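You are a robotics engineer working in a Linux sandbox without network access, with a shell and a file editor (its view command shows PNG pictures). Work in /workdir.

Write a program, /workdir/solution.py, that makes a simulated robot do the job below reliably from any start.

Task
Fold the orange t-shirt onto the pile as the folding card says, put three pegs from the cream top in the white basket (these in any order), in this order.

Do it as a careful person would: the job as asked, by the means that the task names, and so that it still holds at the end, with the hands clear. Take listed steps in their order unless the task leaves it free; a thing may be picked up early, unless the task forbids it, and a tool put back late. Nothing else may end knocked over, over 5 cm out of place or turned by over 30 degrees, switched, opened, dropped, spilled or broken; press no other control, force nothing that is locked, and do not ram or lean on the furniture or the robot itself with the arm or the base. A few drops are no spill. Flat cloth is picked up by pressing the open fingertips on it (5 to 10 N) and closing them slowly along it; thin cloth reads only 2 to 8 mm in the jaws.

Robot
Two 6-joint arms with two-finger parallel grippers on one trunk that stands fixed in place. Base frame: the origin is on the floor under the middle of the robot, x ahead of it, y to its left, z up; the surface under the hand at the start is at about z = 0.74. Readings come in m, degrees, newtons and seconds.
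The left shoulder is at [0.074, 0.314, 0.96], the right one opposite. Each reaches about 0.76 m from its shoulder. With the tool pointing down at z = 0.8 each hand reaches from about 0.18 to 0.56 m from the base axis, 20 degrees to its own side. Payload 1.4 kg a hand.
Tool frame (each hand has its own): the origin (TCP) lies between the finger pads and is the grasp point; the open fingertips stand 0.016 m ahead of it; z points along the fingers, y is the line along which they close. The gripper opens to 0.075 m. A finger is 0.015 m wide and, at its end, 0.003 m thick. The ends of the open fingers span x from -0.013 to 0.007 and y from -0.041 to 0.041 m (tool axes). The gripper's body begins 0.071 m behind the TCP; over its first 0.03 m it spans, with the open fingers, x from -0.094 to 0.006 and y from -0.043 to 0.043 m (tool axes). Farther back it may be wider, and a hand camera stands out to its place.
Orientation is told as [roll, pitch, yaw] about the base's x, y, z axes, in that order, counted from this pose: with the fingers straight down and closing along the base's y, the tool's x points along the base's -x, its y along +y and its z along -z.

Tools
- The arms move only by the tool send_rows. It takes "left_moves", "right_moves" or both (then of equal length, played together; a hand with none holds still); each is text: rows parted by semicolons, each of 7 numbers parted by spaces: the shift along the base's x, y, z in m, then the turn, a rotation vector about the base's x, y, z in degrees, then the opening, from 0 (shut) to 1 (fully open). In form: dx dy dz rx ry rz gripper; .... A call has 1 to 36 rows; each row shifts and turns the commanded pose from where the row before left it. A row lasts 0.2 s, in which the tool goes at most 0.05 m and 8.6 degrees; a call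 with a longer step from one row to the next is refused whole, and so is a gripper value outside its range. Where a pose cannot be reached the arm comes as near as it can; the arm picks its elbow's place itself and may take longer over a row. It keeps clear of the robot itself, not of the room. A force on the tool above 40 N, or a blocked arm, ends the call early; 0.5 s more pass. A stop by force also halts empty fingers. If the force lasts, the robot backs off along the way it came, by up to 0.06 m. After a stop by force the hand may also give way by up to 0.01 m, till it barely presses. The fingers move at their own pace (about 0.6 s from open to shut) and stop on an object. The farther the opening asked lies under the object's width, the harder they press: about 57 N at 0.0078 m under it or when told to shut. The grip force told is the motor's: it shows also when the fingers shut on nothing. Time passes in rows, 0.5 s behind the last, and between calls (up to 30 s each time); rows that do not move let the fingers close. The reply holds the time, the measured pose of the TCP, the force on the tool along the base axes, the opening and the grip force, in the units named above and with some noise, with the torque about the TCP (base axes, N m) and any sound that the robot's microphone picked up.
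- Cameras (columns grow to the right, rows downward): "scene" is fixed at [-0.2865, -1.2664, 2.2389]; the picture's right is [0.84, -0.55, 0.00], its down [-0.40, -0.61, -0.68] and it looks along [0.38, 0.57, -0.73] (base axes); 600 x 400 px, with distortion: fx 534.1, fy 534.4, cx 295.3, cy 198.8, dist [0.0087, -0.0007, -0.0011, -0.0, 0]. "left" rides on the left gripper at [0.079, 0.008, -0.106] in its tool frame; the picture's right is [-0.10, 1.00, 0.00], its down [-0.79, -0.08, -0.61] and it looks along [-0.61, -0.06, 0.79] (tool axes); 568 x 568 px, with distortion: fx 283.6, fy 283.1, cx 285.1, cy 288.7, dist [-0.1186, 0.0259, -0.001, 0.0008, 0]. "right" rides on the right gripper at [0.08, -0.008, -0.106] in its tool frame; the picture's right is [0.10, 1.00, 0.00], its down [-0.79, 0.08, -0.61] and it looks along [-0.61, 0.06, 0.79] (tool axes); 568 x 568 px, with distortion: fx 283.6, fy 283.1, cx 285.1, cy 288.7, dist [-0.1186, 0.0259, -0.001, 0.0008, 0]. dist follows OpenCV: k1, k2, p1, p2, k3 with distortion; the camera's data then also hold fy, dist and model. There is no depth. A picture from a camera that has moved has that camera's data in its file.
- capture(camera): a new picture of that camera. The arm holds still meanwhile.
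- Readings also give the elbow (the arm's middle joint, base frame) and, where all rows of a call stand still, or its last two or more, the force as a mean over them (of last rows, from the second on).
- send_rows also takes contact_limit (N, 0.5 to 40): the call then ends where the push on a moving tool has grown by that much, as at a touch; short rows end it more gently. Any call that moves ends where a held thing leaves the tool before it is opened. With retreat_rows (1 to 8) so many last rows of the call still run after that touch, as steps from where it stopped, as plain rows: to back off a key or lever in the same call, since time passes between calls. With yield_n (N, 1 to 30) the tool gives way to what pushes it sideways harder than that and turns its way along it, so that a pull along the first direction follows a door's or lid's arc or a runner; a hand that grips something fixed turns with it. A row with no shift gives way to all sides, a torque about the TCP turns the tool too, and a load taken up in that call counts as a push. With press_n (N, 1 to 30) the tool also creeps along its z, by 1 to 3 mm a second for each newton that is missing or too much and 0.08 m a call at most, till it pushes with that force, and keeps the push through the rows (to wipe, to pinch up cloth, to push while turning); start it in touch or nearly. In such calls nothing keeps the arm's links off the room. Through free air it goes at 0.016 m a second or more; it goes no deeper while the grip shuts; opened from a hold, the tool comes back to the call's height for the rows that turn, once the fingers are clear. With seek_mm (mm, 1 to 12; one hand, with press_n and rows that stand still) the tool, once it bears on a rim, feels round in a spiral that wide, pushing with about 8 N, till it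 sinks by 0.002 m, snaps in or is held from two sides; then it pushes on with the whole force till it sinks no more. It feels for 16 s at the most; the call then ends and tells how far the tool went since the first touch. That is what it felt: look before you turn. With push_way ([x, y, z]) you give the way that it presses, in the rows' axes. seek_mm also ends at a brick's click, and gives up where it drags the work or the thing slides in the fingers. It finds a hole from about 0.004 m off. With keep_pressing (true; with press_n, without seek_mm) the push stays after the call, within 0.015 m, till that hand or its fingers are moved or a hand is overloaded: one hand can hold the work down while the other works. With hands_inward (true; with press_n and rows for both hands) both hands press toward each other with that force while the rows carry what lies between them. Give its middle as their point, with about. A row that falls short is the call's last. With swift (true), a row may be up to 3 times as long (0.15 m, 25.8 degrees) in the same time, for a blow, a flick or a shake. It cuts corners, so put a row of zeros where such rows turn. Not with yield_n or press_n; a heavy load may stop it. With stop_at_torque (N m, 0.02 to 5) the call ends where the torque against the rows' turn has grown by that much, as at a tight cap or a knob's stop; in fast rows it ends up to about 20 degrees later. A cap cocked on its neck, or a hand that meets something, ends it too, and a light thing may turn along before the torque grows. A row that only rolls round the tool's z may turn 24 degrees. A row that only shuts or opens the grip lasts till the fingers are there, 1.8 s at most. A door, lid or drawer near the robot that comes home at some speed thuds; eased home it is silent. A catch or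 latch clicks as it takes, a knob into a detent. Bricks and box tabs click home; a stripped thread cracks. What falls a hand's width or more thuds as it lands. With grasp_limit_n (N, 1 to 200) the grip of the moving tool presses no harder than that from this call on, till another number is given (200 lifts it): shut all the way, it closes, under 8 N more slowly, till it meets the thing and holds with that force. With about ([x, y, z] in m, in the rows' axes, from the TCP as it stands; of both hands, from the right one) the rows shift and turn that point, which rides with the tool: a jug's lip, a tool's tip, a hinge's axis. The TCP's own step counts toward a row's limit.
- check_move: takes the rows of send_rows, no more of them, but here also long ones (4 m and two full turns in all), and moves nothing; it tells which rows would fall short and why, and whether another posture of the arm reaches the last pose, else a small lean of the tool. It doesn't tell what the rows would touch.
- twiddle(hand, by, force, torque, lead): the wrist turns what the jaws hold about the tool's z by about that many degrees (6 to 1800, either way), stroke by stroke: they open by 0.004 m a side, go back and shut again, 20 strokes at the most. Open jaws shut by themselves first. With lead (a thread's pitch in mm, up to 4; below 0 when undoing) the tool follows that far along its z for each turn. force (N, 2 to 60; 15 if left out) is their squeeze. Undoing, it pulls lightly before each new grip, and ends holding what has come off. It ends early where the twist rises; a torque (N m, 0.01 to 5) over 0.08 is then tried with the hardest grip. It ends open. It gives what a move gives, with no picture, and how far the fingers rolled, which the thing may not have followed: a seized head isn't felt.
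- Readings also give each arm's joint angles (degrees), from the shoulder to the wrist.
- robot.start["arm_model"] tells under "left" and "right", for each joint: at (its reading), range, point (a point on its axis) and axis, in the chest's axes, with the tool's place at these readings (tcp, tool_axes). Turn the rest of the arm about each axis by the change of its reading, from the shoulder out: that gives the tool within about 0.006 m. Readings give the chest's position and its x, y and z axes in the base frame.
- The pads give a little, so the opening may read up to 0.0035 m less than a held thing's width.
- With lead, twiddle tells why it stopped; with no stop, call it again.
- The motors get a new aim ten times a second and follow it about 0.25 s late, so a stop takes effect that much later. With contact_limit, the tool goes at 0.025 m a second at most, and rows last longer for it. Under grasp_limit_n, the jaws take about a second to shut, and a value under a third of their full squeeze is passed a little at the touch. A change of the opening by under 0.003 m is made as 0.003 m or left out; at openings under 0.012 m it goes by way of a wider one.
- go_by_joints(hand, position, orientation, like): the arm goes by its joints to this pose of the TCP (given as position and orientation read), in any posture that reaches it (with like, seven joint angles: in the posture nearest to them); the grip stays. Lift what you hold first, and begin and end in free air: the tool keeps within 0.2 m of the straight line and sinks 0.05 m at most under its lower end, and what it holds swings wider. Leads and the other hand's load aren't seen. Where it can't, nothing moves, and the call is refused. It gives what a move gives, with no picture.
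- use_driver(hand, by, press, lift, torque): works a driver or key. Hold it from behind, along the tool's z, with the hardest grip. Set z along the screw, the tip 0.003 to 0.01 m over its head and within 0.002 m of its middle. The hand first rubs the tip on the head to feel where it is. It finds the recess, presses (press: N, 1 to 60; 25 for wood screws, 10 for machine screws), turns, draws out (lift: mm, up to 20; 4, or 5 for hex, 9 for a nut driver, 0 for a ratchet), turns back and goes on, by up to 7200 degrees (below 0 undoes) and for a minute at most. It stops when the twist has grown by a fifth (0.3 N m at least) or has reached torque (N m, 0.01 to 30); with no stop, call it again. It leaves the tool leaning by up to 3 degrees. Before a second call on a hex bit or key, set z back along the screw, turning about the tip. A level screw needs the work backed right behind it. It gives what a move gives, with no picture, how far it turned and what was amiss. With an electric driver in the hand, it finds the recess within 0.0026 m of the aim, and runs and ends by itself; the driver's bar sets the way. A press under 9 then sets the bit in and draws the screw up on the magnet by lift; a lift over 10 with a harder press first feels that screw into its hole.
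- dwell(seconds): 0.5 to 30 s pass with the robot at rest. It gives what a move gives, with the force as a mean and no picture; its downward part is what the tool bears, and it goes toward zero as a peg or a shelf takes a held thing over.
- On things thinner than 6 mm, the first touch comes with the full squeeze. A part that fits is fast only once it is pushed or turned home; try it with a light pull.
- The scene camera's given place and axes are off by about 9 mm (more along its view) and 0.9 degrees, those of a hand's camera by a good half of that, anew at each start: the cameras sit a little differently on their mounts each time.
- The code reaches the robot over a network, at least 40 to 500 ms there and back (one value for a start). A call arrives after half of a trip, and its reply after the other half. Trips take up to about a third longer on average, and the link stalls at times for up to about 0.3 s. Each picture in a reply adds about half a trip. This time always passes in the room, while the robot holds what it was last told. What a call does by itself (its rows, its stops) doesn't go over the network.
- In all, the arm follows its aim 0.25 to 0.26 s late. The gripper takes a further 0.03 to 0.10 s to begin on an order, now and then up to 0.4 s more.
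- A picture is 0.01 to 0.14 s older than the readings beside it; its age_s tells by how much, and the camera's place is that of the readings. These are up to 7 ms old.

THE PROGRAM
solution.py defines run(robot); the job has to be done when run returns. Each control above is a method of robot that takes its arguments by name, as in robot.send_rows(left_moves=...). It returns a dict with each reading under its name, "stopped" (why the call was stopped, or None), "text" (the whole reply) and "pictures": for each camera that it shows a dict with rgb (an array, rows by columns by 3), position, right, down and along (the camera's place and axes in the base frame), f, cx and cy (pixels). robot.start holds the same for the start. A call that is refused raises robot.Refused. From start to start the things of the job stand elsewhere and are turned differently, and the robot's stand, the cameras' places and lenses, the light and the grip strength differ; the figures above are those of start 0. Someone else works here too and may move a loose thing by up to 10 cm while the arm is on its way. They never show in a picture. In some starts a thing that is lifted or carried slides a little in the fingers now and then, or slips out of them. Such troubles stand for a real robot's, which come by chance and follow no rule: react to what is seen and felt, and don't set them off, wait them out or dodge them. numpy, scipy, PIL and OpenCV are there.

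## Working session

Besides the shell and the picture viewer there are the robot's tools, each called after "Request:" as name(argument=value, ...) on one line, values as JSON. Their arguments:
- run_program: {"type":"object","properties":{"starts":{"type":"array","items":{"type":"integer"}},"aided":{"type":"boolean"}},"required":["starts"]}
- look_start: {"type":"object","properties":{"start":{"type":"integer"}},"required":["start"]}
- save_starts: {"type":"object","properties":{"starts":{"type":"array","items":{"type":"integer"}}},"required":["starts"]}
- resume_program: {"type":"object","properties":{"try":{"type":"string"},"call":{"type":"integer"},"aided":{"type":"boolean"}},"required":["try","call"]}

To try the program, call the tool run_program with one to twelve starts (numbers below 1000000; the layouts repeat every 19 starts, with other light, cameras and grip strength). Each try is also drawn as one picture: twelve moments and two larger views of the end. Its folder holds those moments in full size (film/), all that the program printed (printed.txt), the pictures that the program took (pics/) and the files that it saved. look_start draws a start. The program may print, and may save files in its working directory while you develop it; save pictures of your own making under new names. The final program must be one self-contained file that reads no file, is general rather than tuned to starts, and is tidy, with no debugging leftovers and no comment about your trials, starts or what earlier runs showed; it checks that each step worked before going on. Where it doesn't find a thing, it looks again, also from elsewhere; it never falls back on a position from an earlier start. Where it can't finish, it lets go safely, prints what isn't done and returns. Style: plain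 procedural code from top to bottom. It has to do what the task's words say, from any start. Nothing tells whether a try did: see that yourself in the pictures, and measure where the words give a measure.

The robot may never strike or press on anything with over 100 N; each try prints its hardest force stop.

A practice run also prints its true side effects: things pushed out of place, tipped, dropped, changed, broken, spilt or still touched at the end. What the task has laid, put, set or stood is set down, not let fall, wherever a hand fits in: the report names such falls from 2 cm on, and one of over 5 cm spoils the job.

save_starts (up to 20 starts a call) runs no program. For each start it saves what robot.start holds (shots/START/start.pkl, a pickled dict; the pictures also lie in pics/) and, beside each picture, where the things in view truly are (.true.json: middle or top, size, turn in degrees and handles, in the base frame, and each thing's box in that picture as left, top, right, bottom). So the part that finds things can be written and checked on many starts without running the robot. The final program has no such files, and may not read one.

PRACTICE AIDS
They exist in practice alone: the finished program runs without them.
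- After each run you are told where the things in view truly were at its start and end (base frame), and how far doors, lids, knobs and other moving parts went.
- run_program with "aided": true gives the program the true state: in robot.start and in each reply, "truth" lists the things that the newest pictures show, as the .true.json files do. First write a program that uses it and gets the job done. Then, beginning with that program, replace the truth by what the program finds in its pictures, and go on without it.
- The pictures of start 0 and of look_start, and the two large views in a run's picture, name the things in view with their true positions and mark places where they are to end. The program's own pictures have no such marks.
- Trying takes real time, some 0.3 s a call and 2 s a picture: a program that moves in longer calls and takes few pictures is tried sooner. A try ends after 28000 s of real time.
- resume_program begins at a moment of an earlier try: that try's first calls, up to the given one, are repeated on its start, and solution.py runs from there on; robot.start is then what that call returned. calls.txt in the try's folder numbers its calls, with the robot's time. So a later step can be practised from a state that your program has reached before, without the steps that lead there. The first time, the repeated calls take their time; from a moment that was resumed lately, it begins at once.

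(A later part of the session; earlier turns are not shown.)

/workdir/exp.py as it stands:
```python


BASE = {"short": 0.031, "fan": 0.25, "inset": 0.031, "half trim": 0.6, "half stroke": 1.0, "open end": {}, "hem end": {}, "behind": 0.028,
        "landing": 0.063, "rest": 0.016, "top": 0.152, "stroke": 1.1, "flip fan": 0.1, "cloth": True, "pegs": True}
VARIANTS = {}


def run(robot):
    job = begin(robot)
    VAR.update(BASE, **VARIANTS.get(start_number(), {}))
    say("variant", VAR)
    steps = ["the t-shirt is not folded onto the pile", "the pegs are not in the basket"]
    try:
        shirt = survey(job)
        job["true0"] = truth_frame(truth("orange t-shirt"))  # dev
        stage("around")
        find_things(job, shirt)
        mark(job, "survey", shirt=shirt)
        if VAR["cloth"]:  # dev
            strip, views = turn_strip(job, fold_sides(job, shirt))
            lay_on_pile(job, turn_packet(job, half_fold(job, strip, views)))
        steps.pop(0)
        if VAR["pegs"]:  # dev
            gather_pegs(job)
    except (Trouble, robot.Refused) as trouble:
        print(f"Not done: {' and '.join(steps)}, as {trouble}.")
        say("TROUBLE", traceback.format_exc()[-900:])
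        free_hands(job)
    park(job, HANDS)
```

```bash
cd /workdir && for f in core consts cloth see fold half xfer pegs exp dev; do cp $f.py old/${f}_031.py; done; wc -l core.py consts.py cloth.py see.py fold.py half.py xfer.py pegs.py exp.py dev.py; cat pegs.py
```

```text
   565 core.py
    24 consts.py
   319 cloth.py
    85 see.py
   187 fold.py
   163 half.py
   293 xfer.py
   244 pegs.py
    29 exp.py
   113 dev.py
  2022 total


# ---------------------------------------------------------------- the pegs

def hand_points(tip, axes, opening):
    """Points on the fingers, the gripper's body and its camera."""
    fingers = [[x, side * (opening / 2 + 0.004 + 0.2 * back), -back] for back in np.arange(0, 0.085, 0.012)
               for x in (-0.013 - 0.3 * back, 0.007) for side in (-1, 1)]
    body = [[x, y, -0.087] for x in np.linspace(-0.094, 0.006, 6) for y in (-0.048, 0, 0.048)]
    camera = [[x, y, -0.1] for x in (0.04, 0.06, 0.08, 0.104) for y in (-0.026, 0, 0.026)]
    return tip + np.array(fingers + body + camera) @ axes.T


def boxes_around(job, peg=None):
    """All that stands on the table but this peg, as (frame, half length and half width, top)."""
    basket, (length, width) = job["basket"], BASKET[1] - 0.005
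    walls = [(np.r_[to_world(basket, middle), basket[2]], np.array(half), BASKET_RIM) for side in (-1, 1)
             for middle, half in (([side * length, 0], [0.006, width]), ([0, side * width], [length, 0.006]))]
    return (walls + [(job["pile"], PILE[1] + 0.01, PILE_TOP + 0.045)] + [thing + (TABLE + 0.03,) for thing in job["others"]]
            + [(other, PEG, TABLE + 0.016) for other in job["pegs"] if other is not peg])


def room_for(boxes, points):
    return min(np.c_[np.abs(to_frame(frame, points)) - half, points[:, 2] - top].max(1).min() for frame, half, top in boxes)


def tried_at(job, peg):
    """The tool's axes in the grasps that have failed at this place."""
    return [axes for tip, axes in job["tried"] if np.linalg.norm(tip[:2] - peg[:2]) < 0.04]


def peg_grasp(job, hand, peg):
    """The pose that takes the peg by its sides, keeping off its neighbours and off whatever stands beyond it."""
    boxes, best = boxes_around(job, peg), (np.inf, None)
    far = np.linalg.norm(job["basket"][:2] - job["left"]["base"])
    later_lean = np.clip(4 * (far - 0.52), 0, 0.7) if hand == "left" else 0.0
    sideways = SIDE[hand] * (peg[1] - to_world(job["first"], MIDDLE)[1])
    outermost, wrist_slack = [peg[0] > 0.42, sideways > 0.5], [0.02, min(0.02, 0.655 - sideways)]
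    ways = [(0.6 * abs(lean - later_lean) + 3 * abs(roll) + 1.2 * abs(skew) + 25 * abs(along), yaw + skew, lean, roll, along)
            for yaw in (peg[2], peg[2] + np.pi) for skew in (0, -0.25, 0.25, -0.5, 0.5) for lean in np.arange(-0.6, 0.71, 0.1)
            for roll in np.arange(-0.3, 0.31, 0.1) for along in (0, -0.015, 0.015)]
    for cost, yaw, lean, roll, along in sorted(ways):
        tip, axes = at(to_world(peg, [along, 0]), TABLE + 0.001), tool_axes(yaw, lean, roll)
        if cost < best[0] and reaches(job, hand, tip, axes, 0.09) and reaches(job, hand, tip + 0.04 * UP, axes):
            points = hand_points(tip, axes, PEG_OPENING)
            wrist = np.array([tip - 0.182 * axes[:, 2], true_forward(job[hand], inverse(job[hand], tip, axes)[0])[2][3]])
            beyond = [np.maximum((part - tip)[:, :2] * [1, SIDE[hand]] - slack, 0).max(0)
                      for part, slack in ((points, 0.05), (wrist, wrist_slack))]
            cost += (80 * max(0.0, 0.01 - room_for(boxes, points)) + (15 * beyond[0] + 30 * beyond[1]) @ outermost
                     + sum(max(0.0, 1.5 - 3 * np.linalg.norm(turn_vector(axes @ tried.T))) for tried in tried_at(job, peg)))
            best = min(best, (cost, (tip, axes)), key=lambda pair: pair[0])
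    say("peg grasp", hand, peg, best[0])
    if best[1] is None:
        raise Trouble("a peg is out of reach")
    return best[1]


def over(job, hand, tip, axes, height):
    return within_reach(job, hand, at(tip, TABLE + height), axes, 0.8)


def still_there(job, hand, peg):
    """Looks at the peg from where the hand is, notes its place and tells whether it lies about as was thought."""
    view = look(job, hand)
    keep(view, tag="peg")
    seen = [frame for frame, half in blue_things(view) if 0.018 < half[0] < 0.052 and half[1] < 0.022
            and not in_basket(job, frame) and np.linalg.norm(frame[:2] - peg[:2]) < 0.16]
    if not seen:
        say("peg not seen")
        return False
    found = min(seen, key=lambda frame: np.linalg.norm(frame[:2] - peg[:2]))
    change = np.r_[found[:2] - peg[:2], wrap(found[2] - peg[2], np.pi)]
    say("peg seen", found, change * 1000)
    peg += change
    return np.linalg.norm(change[:2]) < 0.02 and abs(change[2]) < 0.25


def approach_peg(job, hand, peg):
    """Brings the open fingers low over the peg, looking at it on the way; returns the pose that takes it."""
    grip = (PEG_OPENING / FULL_OPEN,)
    for _ in range(4):
        tip, axes = peg_grasp(job, hand, peg)
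        if not travel(job, {hand: over(job, hand, tip, axes, 0.11) + grip}):
            job["tried"].append((tip, axes))
        elif still_there(job, hand, peg):
            (tip, axes), before = peg_grasp(job, hand, peg), peg.copy()
            job["tried"].append((tip, axes))
            if (travel(job, {hand: over(job, hand, tip, axes, 0.08) + grip})
                    and move(job, (0.03, {hand: over(job, hand, tip, axes, 0.04) + grip})) and still_there(job, hand, peg)):
                return tip + at(peg - before, lowest_corner(axes, PEG_OPENING)), axes
            lift_off(job, [hand], 0.07)
    raise Trouble("the hand does not get to a peg")


def pick_peg(job, hand, peg):
    """Takes the peg and lifts it; returns its outline in the tool's axes."""
    feel_down(job, hand, *approach_peg(job, hand, peg), PEG_OPENING / FULL_OPEN)
    tip, axes = job[hand]["goal"]
    if abs(axes[2, 1]) > 0.08:
        play(job, {hand: [(tip - abs(axes[2, 1]) * (PEG_OPENING - opening) * 0.7 * UP, axes, opening / FULL_OPEN)
                          for opening in (0.034, 0.026)]})
    shut(job, [hand], 30)
    tip, axes = true_pose(job, hand)
    say("peg held", job["reply"][hand + "_width"], job["reply"][hand + "_gripper_force"], *miss(job, [hand]))
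    if not 0.006 < job["reply"][hand + "_width"] < 0.024:
        raise Trouble("the fingers missed a peg")
    move(job, (0.025, {hand: over(job, hand, tip, axes, 0.04) + (0.0,)}), (FAST, {hand: over(job, hand, tip, axes, 0.11) + (0.0,)}))
    job["pegs"], job["tried"] = [other for other in job["pegs"] if other is not peg], job["tried"][:-1]
    frame, level = np.r_[tip[:2], bearing(axes[:, 1]) - np.pi / 2], tip[2] - lowest_corner(axes, 2 * PEG[1])
    outline = np.array([at(to_world(frame, [u, v]), level) for u in np.linspace(-PEG[0], PEG[0], 7) for v in (-PEG[1], PEG[1])])
    return (outline - tip) @ axes


def in_basket(job, peg):
    return clearance([(job["basket"], BASKET[1])], peg[None, :2]) < 0


def leaning_to(job, hand, tip, axes):
    """The axes leaned away from the arm's base just enough to reach this place; None if that is not enough."""
    across = np.cross(at(unit(tip[:2] - job[hand]["base"]), 0), UP)
    leaned = (turn(lean * across) @ axes for lean in np.arange(0, 0.91, 0.05))
    return next((axes for axes in leaned if reaches(job, hand, tip, axes, 0.07)), None)


def resting_pose(job, hand, outline, spots, floor):
    """The pose that lets the held peg down most gently at one of the spots, with the hand clear of all else."""
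    boxes, best = boxes_around(job), (np.inf, None)
    normal = np.linalg.svd(outline - outline.mean(0))[2][2]
    level = turn(np.arccos(abs(normal[2])) * unit(np.cross(normal * -np.sign(normal[2]), [0, 0, -1])))
    for rank, spot in enumerate(spots):
        for swing in (0, 0.4, -0.4, 0.8, -0.8, 1.2, -1.2, 1.55, -1.55):
            cost, yaw = 0.0015 * rank + 0.05 * abs(swing), bearing(spot - job[hand]["base"]) + swing
            axes = leaning_to(job, hand, at(spot, floor), tool_axes(yaw) @ level) if cost < best[0] else None
            if axes is None:
                continue
            peg, fingers = at(spot, 0) + outline @ axes.T, hand_points(at(spot, 0), axes, 0.03)
            points = np.vstack([fingers, peg * [1, 1, 0]])
            z = max([floor + 0.001 - peg[:, 2].mean(), TABLE - fingers[:, 2].min()]
                    + [top + 0.003 - np.min(points[np.all(np.abs(to_frame(frame, points)) < half + 0.013, axis=1), 2], initial=1)
                       for frame, half, top in boxes])
            drop = z + peg[:, 2].mean() - floor
            if drop < 0.035:
                best = min(best, (cost + 30 * drop + 8 * np.ptp(peg[:, 2]), (at(spot, z), axes), drop, np.ptp(peg[:, 2])), key=lambda pair: pair[0])
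    say("resting", hand, best[0], best[1] and (best[1][0], "drop", round(best[2] * 1000), "tilt", round(best[3] * 1000), "lean", round(np.degrees(np.arccos(-best[1][1][2, 2]))), "yaw", round(np.degrees(bearing(best[1][1][:, 1])) - 90)))
    return best[1]


def check_held(job, hand):
    if not holding(job, [hand], 0.005):
        raise Trouble("a peg has slipped out of the fingers")


def set_down(job, hand, outline, tip, axes):
    """Lowers the held peg toward this pose till it rests, lets go and rises; returns the peg's frame."""
    check_held(job, hand)
    feel_down(job, hand, tip, axes, 0.0)
    check_held(job, hand)
    play(job, {hand: [job[hand]["goal"] + (grip,) for grip in (0.25, 0.4, 0.4)]})
    say("set down", (true_pose(job, hand)[0] - tip) * 1000)
    move(job, (0.025, {hand: over(job, hand, tip, axes, 0.06) + (0.4,)}), (FAST, {hand: over(job, hand, tip, axes, 0.12) + (0.4,)}))
    job["pegs"].append(np.r_[tip[:2], bearing(axes @ (outline[-1] - outline[1]))])
    return job["pegs"][-1]


def basket_spots(job, hand):
    spots = grid(job["basket"], (-0.06, 0.061), (-0.072, 0.073), 0.012).reshape(-1, 2)
    return sorted(spots, key=lambda spot: np.linalg.norm(spot - job["basket"][:2]) + 0.3 * np.linalg.norm(spot - job[hand]["base"]))


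def put_in_basket(job, hand, outline):
    """Takes the held peg over the basket, makes sure that the basket is still there and lays the peg in it."""
    for _ in range(3):
        pose = resting_pose(job, hand, outline, basket_spots(job, hand), BASKET_FLOOR)
        if pose is None:
            raise Trouble("the basket is out of reach")
        travel(job, {hand: over(job, hand, *pose, 0.12) + (0.0,)})
        check_held(job, hand)
        view = look(job, hand)
        keep(view, tag="basket")
        basket, seen = find_basket(job, [view])
        say("basket seen", basket, seen, (basket - job["basket"]) * 1000)
        if seen < 0.3 or np.linalg.norm(basket[:2] - job["basket"][:2]) < 0.025:
            break
        job["basket"] = basket
    set_down(job, hand, outline, *pose)


def park(job, hands):
    y = to_world(job["first"], MIDDLE)[1] if "first" in job else 0.0
    travel(job, {hand: within_reach(job, hand, np.array([0.28, y / 2 + SIDE[hand] * 0.32, 0.98]), tool_axes(0.0)) + (1.0,) for hand in hands})


def hand_over(job, outline):
    """Lays the peg that the right hand holds on a free place that the left hand reaches."""
    things = things_on_table(job)
    spots = [np.array([x, y]) for x in np.arange(max(job["edge"] + 0.09, 0.3), 0.48, 0.03) for y in np.arange(-0.12, 0.13, 0.03)]
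    spots.sort(key=lambda spot: max(np.linalg.norm(spot - job[hand]["base"]) for hand in HANDS)
               + 5 * max(0.0, 0.11 - clearance(things, spot[None])))
    pose = resting_pose(job, "right", outline, spots[:6], TABLE)
    if pose is None:
        raise Trouble("there is no free place to hand a peg over")
    travel(job, {"right": over(job, "right", *pose, 0.11) + (0.0,)})
    peg = set_down(job, "right", outline, *pose)
    park(job, ["right"])
    return peg


def bring_peg(job, peg):
    """Brings one peg into the basket, from the right hand to the left by way of the table where need be."""
    if np.linalg.norm(peg[:2] - job["left"]["base"]) > max(0.55, np.linalg.norm(peg[:2] - job["right"]["base"])):
        park(job, ["left"])
        peg = hand_over(job, pick_peg(job, "right", peg))
    put_in_basket(job, "left", pick_peg(job, "left", peg))


def gather_pegs(job):
    """Brings pegs to the basket till three are in it and the pictures show no loose one."""
    laid = 0
    for round_ in range(7):
        stage("pegs")
        views = look_around(job, round_ // 2)
        basket, seen = find_basket(job, views)
        if seen > 0.3:
            job["basket"] = basket
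        views.append(look_at(job, "left", job["basket"][:2], 0.0, 0.26))
        job["basket"], seen = find_basket(job, views)
        job["pegs"], job["others"] = find_pegs(views)
        loose = [peg for peg in job["pegs"] if not in_basket(job, peg)]
        say("ROUND", round_, job["basket"], seen, job["pegs"], len(loose))
        if seen < 0.3:
            continue
        if not loose and max(laid, len(job["pegs"])) >= 3:
            return
        park(job, HANDS)
        for peg in sorted(loose, key=lambda peg: (len(tried_at(job, peg)), -peg[1])):
            try:
                bring_peg(job, peg)
                laid += 1
            except Trouble as trouble:
                print("Trying again:", trouble)
                say("TROUBLE", trouble, traceback.format_exc()[-900:])
                free_hands(job)
                break
    raise Trouble("not all three pegs are in the basket")
```

```bash
cd /workdir && cat exp.py consts.py
```

```text
BASE = {"short": 0.031, "fan": 0.25, "inset": 0.031, "half trim": 0.6, "half stroke": 1.0, "open end": {}, "hem end": {}, "behind": 0.028,
        "landing": 0.063, "rest": 0.016, "top": 0.152, "stroke": 1.1, "flip fan": 0.1, "cloth": True, "pegs": True}
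VARIANTS = {}


def run(robot):
    job = begin(robot)
    VAR.update(BASE, **VARIANTS.get(start_number(), {}))
    say("variant", VAR)
    steps = ["the t-shirt is not folded onto the pile", "the pegs are not in the basket"]
    try:
        shirt = survey(job)
        job["true0"] = truth_frame(truth("orange t-shirt"))  # dev
        stage("around")
        find_things(job, shirt)
        mark(job, "survey", shirt=shirt)
        if VAR["cloth"]:  # dev
            strip, views = turn_strip(job, fold_sides(job, shirt))
            lay_on_pile(job, turn_packet(job, half_fold(job, strip, views)))
        steps.pop(0)
        if VAR["pegs"]:  # dev
            gather_pegs(job)
    except (Trouble, robot.Refused) as trouble:
        print(f"Not done: {' and '.join(steps)}, as {trouble}.")
        say("TROUBLE", traceback.format_exc()[-900:])
        free_hands(job)
    park(job, HANDS)

MIDDLE = np.array([0.22, 0.0])
HALF_WIDTH = 0.09
HALF_STRIP = np.vstack([[[0.0, 0.085], [0.42, 0.096]], HALF_OUTLINE[5:]])
STRIP = np.vstack([HALF_STRIP, (HALF_STRIP * [1, -1])[-2::-1]])
NECK = HALF_OUTLINE[-1]
PACKET = np.array([[-0.11, 0.094], [0.11, 0.094], [0.11, -0.094], [-0.11, -0.094]])
CENTRE = np.zeros(2)
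PILE = np.array([[-0.1145, 0.0945], [0.1145, 0.0945], [0.1145, -0.0945], [-0.1145, -0.0945]])
PILE_TOP = TABLE + 0.042
STRIP_HEIGHTS = (TABLE + 0.004, TABLE + 0.006)
PACKET_HEIGHTS = (TABLE + 0.007, TABLE + 0.016)
PILE_HEIGHTS = (TABLE + 0.010, TABLE + 0.032)
PINCH = 0.036
PINCH_FORCE = 7.0
SLIDE_FORCE = 4.5
THINNEST = 0.0012
LANE = 0.06
BASKET = np.array([[-0.0975, 0.1075], [0.0975, 0.1075], [0.0975, -0.1075], [-0.0975, -0.1075]])
BASKET_FLOOR = TABLE + 0.004
BASKET_RIM = TABLE + 0.05
PEG = np.array([0.036, 0.0085])
PEG_OPENING = 0.042
VAR = {}
```

```bash
cd /workdir && cat core.py
```

```text
import cv2
import numpy as np
from scipy.spatial.transform import Rotation

HANDS = ("left", "right")
SIDE = {"left": 1.0, "right": -1.0}
TABLE = 0.74
CLOTH = TABLE + 0.002
TIP = 0.016
FULL_OPEN = 0.075
FAST = 0.04
DOWN = np.diag([-1.0, 1.0, -1.0])
UP = np.array([0.0, 0.0, 1.0])
JOINTS = [0, 1, 3, 4, 5, 6]
WRIST_SAG = 0.021
SQUARE_ARM = np.radians([0, 0, 90, 90, 90, 0])
STIFFNESS = np.array([80.0, 80.0, 80.0, 10.0, 10.0, 10.0])
FRICTION = np.radians([0.2, 0.85, 0.6, 0.7, 0.4, 0.8])

# Four corners of the gripper's body and its camera, in the tool's axes, and where each meets the robot's platform.
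HAND_CORNERS = np.array([[0, 0.055, -0.071], [0, -0.055, -0.071], [-0.094, 0.055, -0.071], [-0.094, -0.055, -0.071],
                         [0.079, 0, -0.106]])
PLATFORM_FRONT = np.array([0.172, 0.172, 0.172, 0.172, 0.192])
PLATFORM_TOP = np.array([0.93, 0.93, 0.93, 0.93, 0.885])

# Half the outline of the flat t-shirt: u from the hem to the collar, v from its middle line.
HALF_OUTLINE = np.array([[0.0, 0.1665], [0.261, 0.1651], [0.2446, 0.2013], [0.3407, 0.2561], [0.3974, 0.1521],
                         [0.4312, 0.066], [0.4423, 0.0527], [0.4308, 0.032], [0.4266, 0.0]])
OUTLINE = np.vstack([HALF_OUTLINE, (HALF_OUTLINE * [1, -1])[-2::-1]])


class Trouble(Exception):
    """A step could not be done."""


# ---------------------------------------------------------------- geometry

def turn(vector):
    return cv2.Rodrigues(np.asarray(vector, float))[0]


def turn_vector(matrix):
    return Rotation.from_matrix(matrix).as_rotvec()


def unit(vector):
    return np.asarray(vector, float) / max(np.linalg.norm(vector), 1e-9)


def heading(angle):
    return np.array([np.cos(angle), np.sin(angle)])


def bearing(vector):
    return np.arctan2(vector[1], vector[0])


def wrap(angle, period=2 * np.pi):
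    return (angle + period / 2) % period - period / 2


def at(xy, z):
    return np.array([xy[0], xy[1], z])


def to_world(frame, points):
    """frame is (x, y, angle) on the table."""
    c, s = heading(frame[2])
    return np.asarray(points, float) @ np.array([[c, s], [-s, c]]) + frame[:2]


def to_frame(frame, points):
    c, s = heading(frame[2])
    return (np.asarray(points, float)[..., :2] - frame[:2]) @ np.array([[c, -s], [s, c]])


def tool_axes(yaw, lean=0.0, roll=0.0):
    """Fingers down, turned by yaw, their tips swung ahead by lean and to the left by roll."""
    return turn([0, 0, yaw]) @ turn([roll, 0, 0]) @ turn([0, -lean, 0]) @ DOWN


# ---------------------------------------------------------------- the arms

def forward(arm, q):
    """TCP, tool axes, and the joints' points and axes at the joint angles q."""
    axes, shift, points, directions = np.eye(3), np.zeros(3), [], []
    for point, axis, angle in zip(arm["points"], arm["axes"], q - arm["at"]):
        points.append(axes @ point + shift)
        directions.append(axes @ axis)
        axes = axes @ turn(axis * angle)
        shift = points[-1] - axes @ point
    return axes @ arm["tcp"] + shift, axes @ arm["tool"], np.array(points), np.array(directions)


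def true_forward(arm, q):
    """As forward, from the joints' readings, with the calibrated offsets, the wrist's sag and the arm's true stand."""
    q = q + arm["offsets"]
    q[3] -= WRIST_SAG * np.sin(np.sum((q - SQUARE_ARM)[1:4]))
    tcp, tool, points, directions = forward(arm, q)
    tilt, foot = turn(arm["stand"][:3]), arm["points"][0]
    shift = foot - tilt @ foot + arm["stand"][3:]
    return tilt @ tcp + shift, tilt @ tool, points @ tilt.T + shift, directions @ tilt.T


def inverse(arm, tip, axes):
    """Joint readings that truly put the fingertips there, and how much room they leave (below 0: out of reach)."""
    tcp, tool, points, directions = arm["square"]
    untilt = turn(-arm["stand"][:3])
    tip, axes = points[0] + untilt @ (tip - arm["stand"][3:] - points[0]), untilt @ axes
    wrist0 = at(points[5], points[4][2])
    wrist = tip - TIP * axes[:, 2] - axes @ tool.T @ (tcp - wrist0)
    swing = bearing(wrist - points[0])
    m = turn([0, 0, -swing]) @ axes @ tool.T
    pitch, side, roll = np.arctan2(m[0, 2], m[2, 2]), -np.arcsin(np.clip(m[1, 2], -1, 1)), np.arctan2(m[1, 0], m[1, 1])
    link = points[3][2] - wrist0[2]
    out = np.linalg.norm((wrist - points[0])[:2]) + link * np.sin(pitch) - (points[1][0] - points[0][0])
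    rise = wrist[2] + link * np.cos(pitch) - points[1][2]
    upper, fore = points[2] - points[1], points[3] - points[2]
    a, b, span = np.linalg.norm(upper), np.linalg.norm(fore), np.hypot(out, rise)
    bend = np.arccos(np.clip((span ** 2 - a * a - b * b) / (2 * a * b), -1, 1))
    shoulder = np.arctan2(out, rise) - np.arctan2(b * np.sin(bend), a + b * np.cos(bend))
    elbow = bend - np.arctan2(fore[0], fore[2])
    change = np.array([swing * directions[0][2], shoulder, elbow, pitch + WRIST_SAG * np.sin(pitch) - shoulder - elbow,
                       side * directions[4][0], roll * directions[5][2]])
    q = SQUARE_ARM + change - arm["offsets"]
    room = min(np.min(q - arm["range"][:, 0]), np.min(arm["range"][:, 1] - q), 2.8 * (a + b - span))
    return q, room


def make_arm(start, hand):
    model, chest = start["arm_model"][hand], np.array(start["chest position"])
    arm = {"at": np.radians(model["at"])[JOINTS], "range": np.radians(model["range"])[JOINTS],
           "points": np.array(model["point"])[JOINTS] + chest,
           "axes": np.array([unit(model["axis"][j]) for j in JOINTS]), "tcp": np.array(model["tcp"]) + chest,
           "tool": Rotation.from_matrix(np.array(model["tool_axes"]).T).as_matrix(),
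           "offsets": np.zeros(6), "mount": np.zeros(6), "stand": np.zeros(6), "astray": False,
           "grip": min(1.0, start[hand + "_width"] / FULL_OPEN)}
    arm["square"] = forward(arm, SQUARE_ARM)
    arm["base"] = arm["points"][0][:2]
    take_reading(arm, start, hand)
    return arm


def take_reading(arm, reply, hand):
    """Makes the measured pose the commanded one."""
    arm.update(command=read_pose(reply, hand), aim=read_joints(reply, hand), drag=np.zeros(6), trim=np.zeros(3))


def read_pose(reply, hand):
    axes = Rotation.from_euler("xyz", reply[hand + "_orientation"], degrees=True).as_matrix() @ DOWN
    return np.array(reply[hand + "_position"]), axes


def read_joints(reply, hand):
    return np.radians(reply[hand + "_joint angles"])[JOINTS]


def true_pose(job, hand):
    """Where the fingertips and the tool's axes truly are."""
    tcp, axes = true_forward(job[hand], read_joints(job["reply"], hand))[:2]
    return tcp + TIP * axes[:, 2], axes


def body_gap(job, hand, tip, axes):
    """How far the gripper and its camera stay in front of the robot's own platform."""
    tcp, tool = forward(job[hand], inverse(job[hand], tip, axes)[0])[:2]
    points = tcp + HAND_CORNERS @ tool.T
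    return np.min(np.maximum(points[:, 0] - PLATFORM_FRONT, points[:, 2] - PLATFORM_TOP))


def reaches(job, hand, tip, axes, margin=0.04):
    return inverse(job[hand], tip, axes)[1] > margin and body_gap(job, hand, tip, axes) > 0


def command_for(arm, tip, axes, push=0.0):
    """The next pose to command so that the fingertips get there and press down with this force.

    It allows for the joints' springiness and for the friction that holds each joint back.
    """
    q = inverse(arm, tip + arm["trim"], axes)[0]
    tcp, tool, pivots, directions = forward(arm, q)
    q = q - push * np.cross(directions, tcp + TIP * tool[:, 2] - pivots)[:, 2] / STIFFNESS
    arm["drag"], arm["aim"] = np.clip(arm["drag"] + 4 * (q - arm["aim"]), -FRICTION, FRICTION), q
    return forward(arm, np.clip(q + arm["drag"], *(arm["range"] + [0.02, -0.02]).T))[:2]


def note_stop(job, hands=HANDS):
    """A stop leaves the hands, also one that stood still, commanded to where they are."""
    for hand in hands:
        take_reading(job[hand], job["reply"], hand)
        job[hand]["goal"] = true_pose(job, hand)


def row_text(rows):
    return "; ".join(" ".join(f"{value:.5f}" for value in row) for row in rows)


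def play(job, paths, **options):
    """Sends a row for each (fingertips, axes, opening[, push]) of each hand's path; tells whether all were run."""
    commands = {hand: [job[hand]["command"] + (job[hand]["grip"],)]
                + [command_for(job[hand], tip, axes, *push) + (grip,) for tip, axes, grip, *push in path]
                for hand, path in paths.items()}
    rows = {hand: [] for hand in paths}
    for i in range(len(next(iter(paths.values())))):
        steps = {hand: np.r_[c[i + 1][0] - c[i][0], np.degrees(turn_vector(c[i + 1][1] @ c[i][1].T))]
                 for hand, c in commands.items()}
        parts = int(max(max(np.linalg.norm(s[:3]) / 0.049, np.linalg.norm(s[3:]) / 8.5) for s in steps.values())) + 1
        for hand, step in steps.items():
            grips = np.linspace(commands[hand][i][2], commands[hand][i + 1][2], parts + 1)[1:]
            rows[hand] += [np.r_[step / parts, np.clip(grip, 0, 1)] for grip in grips]
    whole = True
    for first in range(0, len(next(iter(rows.values()))), 36):
        reply = job["robot"].send_rows(**{hand + "_moves": row_text(rows[hand][first:first + 36]) for hand in rows},
                                       **options)
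        job["reply"] = reply
        astray = "approached as far" in reply["text"]
        whole = not reply["stopped"] and not astray
        if not whole:
            break
    for hand, path in paths.items():
        arm = job[hand]
        arm["command"], arm["grip"], arm["goal"] = commands[hand][-1][:2], path[-1][2], path[-1][:2]
        arm["astray"] = arm["astray"] or astray
    if not whole:
        note_stop(job, HANDS if reply["stopped"] else paths)
    return whole


def find_commands(job, hands):
    """After a call that fell short, reckons the commanded poses anew from where the hands rest in free air."""
    for hand in hands:
        arm = job[hand]
        if arm["astray"]:
            say("astray", *miss(job, [hand]))
            arm["aim"], arm["goal"], arm["astray"] = read_joints(job["reply"], hand), true_pose(job, hand), False
            arm["command"] = forward(arm, arm["aim"] + arm["drag"])[:2]


def carry(job, paths):
    """As play, but goes on from where a passing stop has left the hands."""
    for _ in range(3):
        if play(job, paths):
            return True
        if "blocked" in (job["reply"]["stopped"] or ""):
            break
        gaps = sum(np.linalg.norm([pose[0] - job[hand]["goal"][0] for pose in path], axis=1) for hand, path in paths.items())
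        paths = {hand: path[int(gaps.argmin()):] for hand, path in paths.items()}
    return False


def shortfall(job, hand):
    return job[hand]["goal"][0] - true_pose(job, hand)[0]


def trim(job, hands, weights=1.0):
    """Adds to the coming commands what the soft joints have fallen short of the goal."""
    for hand in hands:
        job[hand]["trim"] = job[hand]["trim"] + np.clip(shortfall(job, hand) * weights, -0.015, 0.015)


def between(first, second, share):
    return (first[0] + share * (second[0] - first[0]),
            turn(share * turn_vector(second[1] @ first[1].T)) @ first[1], first[2] + share * (second[2] - first[2]))


def lay_out(job, legs):
    """legs is a list of (speed in m a row, {hand: (fingertips, axes, opening)}); None keeps what was before."""
    hands = [hand for hand in HANDS if any(hand in goals for _, goals in legs)]
    now = {hand: job[hand]["goal"] + (job[hand]["grip"],) for hand in hands}
    paths = {hand: [] for hand in hands}
    for speed, goals in legs:
        then = {hand: tuple(old if new is None else new for old, new in zip(now[hand], goals.get(hand, now[hand])))
                for hand in hands}
        count = 1 + int(max(max(np.linalg.norm(then[hand][0] - now[hand][0]) / speed,
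                                np.linalg.norm(turn_vector(then[hand][1] @ now[hand][1].T)) / 0.125) for hand in hands))
        for hand in hands:
            paths[hand] += [between(now[hand], then[hand], (i + 1) / count) for i in range(count)]
        now = then
    return paths


def move(job, *legs):
    paths = lay_out(job, legs)
    for hand in paths:
        job[hand]["trim"] = np.zeros(3)
    return carry(job, paths)


# ---------------------------------------------------------------- the cameras

def as_view(job, name, picture):
    view = dict(picture, name=name)
    view["given"] = (np.array(picture["position"], float),
                     Rotation.from_matrix(np.array([picture["right"], picture["down"], picture["along"]]).T).as_matrix())
    if name in HANDS:
        tcp, axes = read_pose(job["reply"], name)
        view["q"] = read_joints(job["reply"], name)
        view["on_tool"] = (axes.T @ (view["given"][0] - tcp), axes.T @ view["given"][1])
    view["wobble"] = np.zeros(3)
    place_camera(job, view)
    return view


def place_camera(job, view):
    """Sets the view's true place and axes from the calibration."""
    if view["name"] in HANDS:
        arm = job[view["name"]]
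        tcp, tool, points, directions = true_forward(arm, view["q"])
        view["place"] = tcp + tool @ (view["on_tool"][0] + arm["mount"][3:])
        view["axes"] = turn(view["wobble"]) @ tool @ turn(arm["mount"][:3]) @ view["on_tool"][1]
        view["chain"] = (tool, points, directions)
    else:
        view["place"] = view["given"][0] + job["scene_mount"][3:]
        view["axes"] = turn(job["scene_mount"][:3]) @ view["given"][1]


def look(job, name):
    return as_view(job, name, job["robot"].capture(camera=name)["pictures"][name])


def project(view, points):
    local = (np.asarray(points, float) - view["place"]) @ view["axes"]
    depth = np.maximum(local[..., 2], 1e-3)
    x, y = local[..., 0] / depth, local[..., 1] / depth
    k1, k2, p1, p2, k3 = view.get("dist", np.zeros(5))
    r2 = np.minimum(x * x + y * y, 4.0)
    radial = 1 + r2 * (k1 + r2 * (k2 + r2 * k3))
    pixels = np.stack([view["f"] * (x * radial + 2 * p1 * x * y + p2 * (r2 + 2 * x * x)) + view["cx"],
                       view.get("fy", view["f"]) * (y * radial + p1 * (r2 + 2 * y * y) + 2 * p2 * x * y) + view["cy"]], -1)
    pixels[(local[..., 2] < 0.01) | (r2 >= 4.0)] = -1000
    return pixels


def sight_lines(view, pixels):
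    """Directions of these pixels in the camera's own axes."""
    matrix = np.array([[view["f"], 0, view["cx"]], [0, view.get("fy", view["f"]), view["cy"]], [0, 0, 1]])
    flat = cv2.undistortPointsIter(np.asarray(pixels, float).reshape(-1, 1, 2), matrix,
                                   np.array(view.get("dist", np.zeros(5)), float), None, None, (3, 20, 1e-6))[:, 0]
    return np.c_[flat, np.ones(len(flat))]


def on_level(view, lines, z):
    rays = lines @ view["axes"].T
    return view["place"] + rays * ((z - view["place"][2]) / np.minimum(rays[:, 2], -0.02))[:, None]


def grid(frame, u_range, v_range, cell):
    u, v = np.meshgrid(np.arange(*u_range, cell), np.arange(*v_range, cell), indexing="ij")
    return to_world(frame, np.stack([u, v], -1))


def sample(view, image, points, z):
    """What the image shows at these table points, taken to lie at the height z; 0 outside the picture."""
    pixels = project(view, np.dstack([points, np.full(points.shape[:2], z)])).astype(np.float32)
    return cv2.remap(image, pixels[..., 0], pixels[..., 1], cv2.INTER_LINEAR)


def smooth(view):
    if "smooth" not in view:
        view["smooth"] = cv2.GaussianBlur(view["rgb"].astype(np.float32), (0, 0), 0.7)
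    return view["smooth"]


def orange_mask(view):
    r, g, b = np.moveaxis(smooth(view), -1, 0)
    mask = (r - b > 0.40 * (r + b + 12)) & (g > 0.45 * r) & (g < 0.95 * r) & (r > 45)
    return cv2.morphologyEx(mask.astype(np.uint8), cv2.MORPH_OPEN, np.ones((3, 3), np.uint8))


def bare_mask(view):
    """Light, nearly grey pixels: the table top and the like, but not the robot's dark parts."""
    r, g, b = np.moveaxis(smooth(view), -1, 0)
    return ((np.abs(r - b) < 0.3 * (r + b)) & (g > 0.55 * np.percentile(g[::4, ::4], 85))).astype(np.uint8)


def orange_edges(view, step=3):
    """Sight lines to the places where orange cloth borders on the light table, and to points just outside them."""
    mask, image = orange_mask(view), smooth(view)
    contours = [c[::step, 0] for c in cv2.findContours(mask, cv2.RETR_LIST, cv2.CHAIN_APPROX_NONE)[0] if len(c) > 40]
    pixels = np.vstack(contours + [np.zeros((0, 2), int)])
    pixels = pixels[np.all((pixels > 6) & (pixels < np.array(mask.shape[::-1]) - 7), axis=1)]
    if len(pixels) == 0:
        return np.zeros((0, 3)), np.zeros((0, 3))
    soft = cv2.GaussianBlur(mask.astype(np.float32), (0, 0), 1.5)
    outward = -np.stack([cv2.Sobel(soft, cv2.CV_32F, *d)[pixels[:, 1], pixels[:, 0]] for d in ((1, 0), (0, 1))], 1)
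    outward /= np.linalg.norm(outward, axis=1)[:, None] + 1e-9
    across = (pixels[:, None] + outward[:, None] * np.arange(-4, 5.1, 0.5)[None, :, None]).astype(np.float32)
    profile = cv2.remap(image, across[..., 0], across[..., 1], cv2.INTER_LINEAR)
    inside, outside = profile[:, :2].mean(1), profile[:, -2:].mean(1)
    clear = (outside[:, 1] > 0.75 * inside[:, 1]) & (outside[:, 2] > inside[:, 2] + 25)
    blue = (profile[..., 2] - inside[:, 2:]) / np.maximum(outside[:, 2:] - inside[:, 2:], 1)
    edge = pixels + outward * (0.5 * np.clip(1 - blue, 0, 1).sum(1) - 4.25)[:, None]
    along = outward[:, ::-1] * [1, -1]
    return sight_lines(view, edge)[clear], sight_lines(view, edge + along)[clear]


def edges_on_table(view, low=CLOTH, high=CLOTH):
    """The cloth's edge as points with their outward normals: low where it faces the camera, else high."""
    if "edges" not in view:
        view["edges"] = orange_edges(view)
    points, beside = (on_level(view, lines, low) for lines in view["edges"])
    along = (beside - points)[:, :2]
    normals = along[:, ::-1] * [1, -1] / (np.linalg.norm(along, axis=1)[:, None] + 1e-9)
    facing = (normals * (view["place"] - points)[:, :2]).sum(1) > 0
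    return on_level(view, view["edges"][0], np.where(facing, low, high)), normals


def match_outline(frame, outline, points, normals, used=None):
    """For each edge point: its distance outside the nearest side that faces its way, that side's normal, and the gap."""
    corners = to_world(frame, outline)
    sides = np.roll(corners, -1, 0) - corners
    lengths = np.linalg.norm(sides, axis=1)
    facing = sides[:, ::-1] * [-1, 1] / lengths[:, None]
    offset = points[:, None, :2] - corners
    share = np.clip((offset * sides).sum(-1) / lengths ** 2, 0, 1)
    gap = np.linalg.norm(offset - share[..., None] * sides, axis=-1) + (normals @ facing.T < 0.75)
    if used is not None:
        gap[:, ~used] += 1
    side, each = gap.argmin(1), np.arange(len(points))
    return (offset[each, side] * facing[side]).sum(1), facing[side], gap[each, side]


def rectangle(length, width):
    return np.array([[-1, 1], [1, 1], [1, -1], [-1, -1]]) * [length / 2, width / 2]


def orange_votes(view):
    return orange_mask(view).astype(np.float32) - bare_mask(view)


def find_shape(views, votes_in, outline, angles, z, apart_from=None):
    """The frame in which this outline has most votes for it inside and most against it around, and its score up to 1."""
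    cell, origin = 0.008, np.array([-0.2, -1.3, 0.0])
    points = grid(origin, (0, 1.5), (0, 2.4), cell)
    votes = np.clip(sum(sample(view, votes_in(view), points, z) for view in views), -1, 1)
    if apart_from is not None:
        cv2.fillPoly(votes, [np.round((apart_from - origin[:2])[:, ::-1] / cell).astype(np.int32)], -1.0)
    middle, best = (outline.min(0) + outline.max(0)) / 2, (-np.inf, None)
    for angle in np.radians(angles):
        shape = np.zeros((85, 85), np.float32)
        corners = to_world(np.array([0, 0, angle]), outline - middle) / cell + 42
        cv2.fillPoly(shape, [np.round(corners[:, ::-1]).astype(np.int32)], 1.0)
        rim = cv2.dilate(shape, np.ones((7, 7), np.uint8)) - shape
        score = cv2.matchTemplate(votes, shape - rim, cv2.TM_CCORR) / (shape.sum() + rim.sum())
        i, j = np.unravel_index(score.argmax(), score.shape)
        if score[i, j] > best[0]:
            centre = origin[:2] + (np.array([i, j]) + 42) * cell
            best = (score[i, j], np.r_[centre - middle[0] * heading(angle), angle])
    return best[1], best[0]


def calibrate(job, views, shirt, touches=()):
    """Fits the shirt's frame, the joints' offsets and the cameras' mounts so that all views show the shirt's outline,
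    and so that the fingertips lie on it at the touches (hand, joint readings).

    Returns the frame and, for each view, how many edge points agree with it.
    """
    arm_spread = np.r_[np.radians([0.8, 1.2, 1.6, 2.8, 2.3, 1.8]), [0.006] * 3, [0.003] * 3,
                       0.009, 0.007, 0.0001, 0.006, 0.005, 0.004]
    spread = np.r_[0.05, 0.05, 0.1, [0.016] * 3, [0.012] * 3, arm_spread, arm_spread, [0.003] * 3 * len(views)]
    first = {"left": 9, "right": 27}
    x = np.concatenate([np.zeros(3), job["scene_mount"]] + [job[hand][key] for hand in HANDS for key in ("offsets", "mount", "stand")]
                       + [view["wobble"] for view in views])
    for scale in (40, 40, 30, 30, 20, 20, 14, 10, 7, 5, 3.5, 2.5, 2, 1.5, 1.5):
        normal, pull, agreeing = np.diag(spread ** -2.0), -x / spread ** 2, []
        frame = shirt + x[:3]
        for k, view in enumerate(views):
            place_camera(job, view)
            points, normals = edges_on_table(view)
            error, facing, gap = match_outline(frame, OUTLINE, points, normals)
            rays = points - view["place"]
            distance = np.linalg.norm(rays, axis=1)
            pixel = distance ** 2 / -rays[:, 2] / view["f"]
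            push = np.c_[facing, -(facing * rays[:, :2]).sum(1) / rays[:, 2]]
            slope = np.zeros((len(points), len(x)))
            lever = points[:, :2] - frame[:2]
            slope[:, :3] = -np.c_[facing, lever[:, 0] * facing[:, 1] - lever[:, 1] * facing[:, 0]]
            swing = np.cross(rays, push)
            if view["name"] in HANDS:
                tool, pivots, directions = view["chain"]
                by_joint = (np.cross(points[:, None] - pivots, push[:, None]) * directions).sum(-1)
                i = first[view["name"]]
                slope[:, i:i + 18] = np.c_[by_joint, swing @ tool, push @ tool, np.cross(points - pivots[0], push), push]
                slope[:, 45 + 3 * k:48 + 3 * k] = swing
            else:
                slope[:, 3:9] = np.c_[swing, push]
            near = pixel * (scale if view["name"] in HANDS else max(0.3 * scale, 1.0))
            weight = (distance < 2.5) / (1 + (gap / near) ** 2) ** 2 / (2 * pixel + 1.5 * near) ** 2
            normal += slope.T @ (slope * weight[:, None])
            pull -= slope.T @ (error * weight)
            agreeing.append(int((gap < near).sum()))
        for hand, q in touches:
            tcp, tool, pivots, directions = true_forward(job[hand], q)
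            tip, slope = tcp + TIP * tool[:, 2], np.zeros(len(x))
            slope[first[hand]:first[hand] + 18] = np.r_[np.cross(directions, tip - pivots)[:, 2], np.zeros(6),
                                                        np.cross(tip - pivots[0], UP), UP]
            normal += np.outer(slope, slope) / 0.0005 ** 2
            pull -= slope * (tip[2] - CLOTH) / 0.0005 ** 2
        x += np.linalg.solve(normal, pull)
        job["scene_mount"] = x[3:9].copy()
        for hand, i in first.items():
            job[hand]["offsets"], job[hand]["mount"], job[hand]["stand"] = x[i:i + 18].reshape(3, 6).copy()
        for k, view in enumerate(views):
            view["wobble"] = x[45 + 3 * k:48 + 3 * k].copy()
    for view in views:
        place_camera(job, view)
    for hand in HANDS:
        job[hand]["goal"] = true_pose(job, hand)
    return shirt + x[:3], agreeing


def within_reach(job, hand, tip, axes, most_lean=0.6):
    """The pose leaned away from the arm's base as far as needed, and shifted or turned if that is not enough."""
    outward = at(unit(tip[:2] - job[hand]["base"]), 0)
    for back in (0, 0.01, 0.02, 0.03, 0.045, 0.06, 0.08, 0.11, 0.15, 0.2, 0.3):
        for lean in np.arange(0, most_lean + 1e-6, 0.02):
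            place, leaned = tip - back * outward, turn(lean * np.cross(outward, UP)) @ axes
            if inverse(job[hand], place, leaned)[1] > 0.07:
                while body_gap(job, hand, place, leaned) < 0:
                    place = place + [0.002, 0, 0]
                return place, leaned
    q = np.clip(inverse(job[hand], tip, axes)[0], *(job[hand]["range"] + [0.06, -0.06]).T)
    tcp, axes = true_forward(job[hand], q)[:2]
    return tcp + TIP * axes[:, 2], axes


def within_roll(job, hand, tip, axes, margin=0.09):
    """The axes turned about the fingers as far as the wrist's range asks."""
    q, (least, most) = inverse(job[hand], tip, axes)[0], job[hand]["range"][5]
    return turn((np.clip(q[5], least + margin, most - margin) - q[5]) * true_forward(job[hand], q)[3][5]) @ axes


def travel(job, goals):
    """Swings the hands through free air to (fingertips, axes, opening), each joint turning evenly."""
    ends = {hand: np.array([inverse(job[hand], *pose[:2])[0] for pose in (job[hand]["goal"], goal)])
            for hand, goal in goals.items()}
    count = 2 + int(max(np.max(np.abs(last - first) * [12, 10, 10, 8, 8, 7]) for first, last in ends.values()))
    paths = {}
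    for hand, (first, last) in ends.items():
        poses = [true_forward(job[hand], q)[:2] for q in np.linspace(first, last, count)[1:]]
        lowest = min(job[hand]["goal"][0][2], goals[hand][0][2])
        tips = [tcp + TIP * axes[:, 2] for tcp, axes in poses]
        paths[hand] = [within_reach(job, hand, at(tip, max(tip[2], lowest)), axes) + (goals[hand][2],)
                       for tip, (_, axes) in zip(tips, poses)] + [goals[hand]]
        job[hand]["trim"] = np.zeros(3)
    if not carry(job, paths):
        return False
    find_commands(job, goals)
    return True


def visit(job, poses, grip=1.0):
    """Takes the hands to (fingertips, yaw, lean) and returns their pictures."""
    if move(job, (FAST, {hand: within_reach(job, hand, np.array(tip), tool_axes(yaw, lean)) + (grip,)
                         for hand, (tip, yaw, lean) in poses.items()}), (FAST, {})):
        find_commands(job, poses)
    return [look(job, hand) for hand in poses]


def begin(robot):
    job = {"robot": robot, "reply": robot.start, "scene_mount": np.zeros(6), "tried": []}
    for hand in HANDS:
        job[hand] = make_arm(robot.start, hand)
        job[hand]["goal"] = true_pose(job, hand)
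    return job
```

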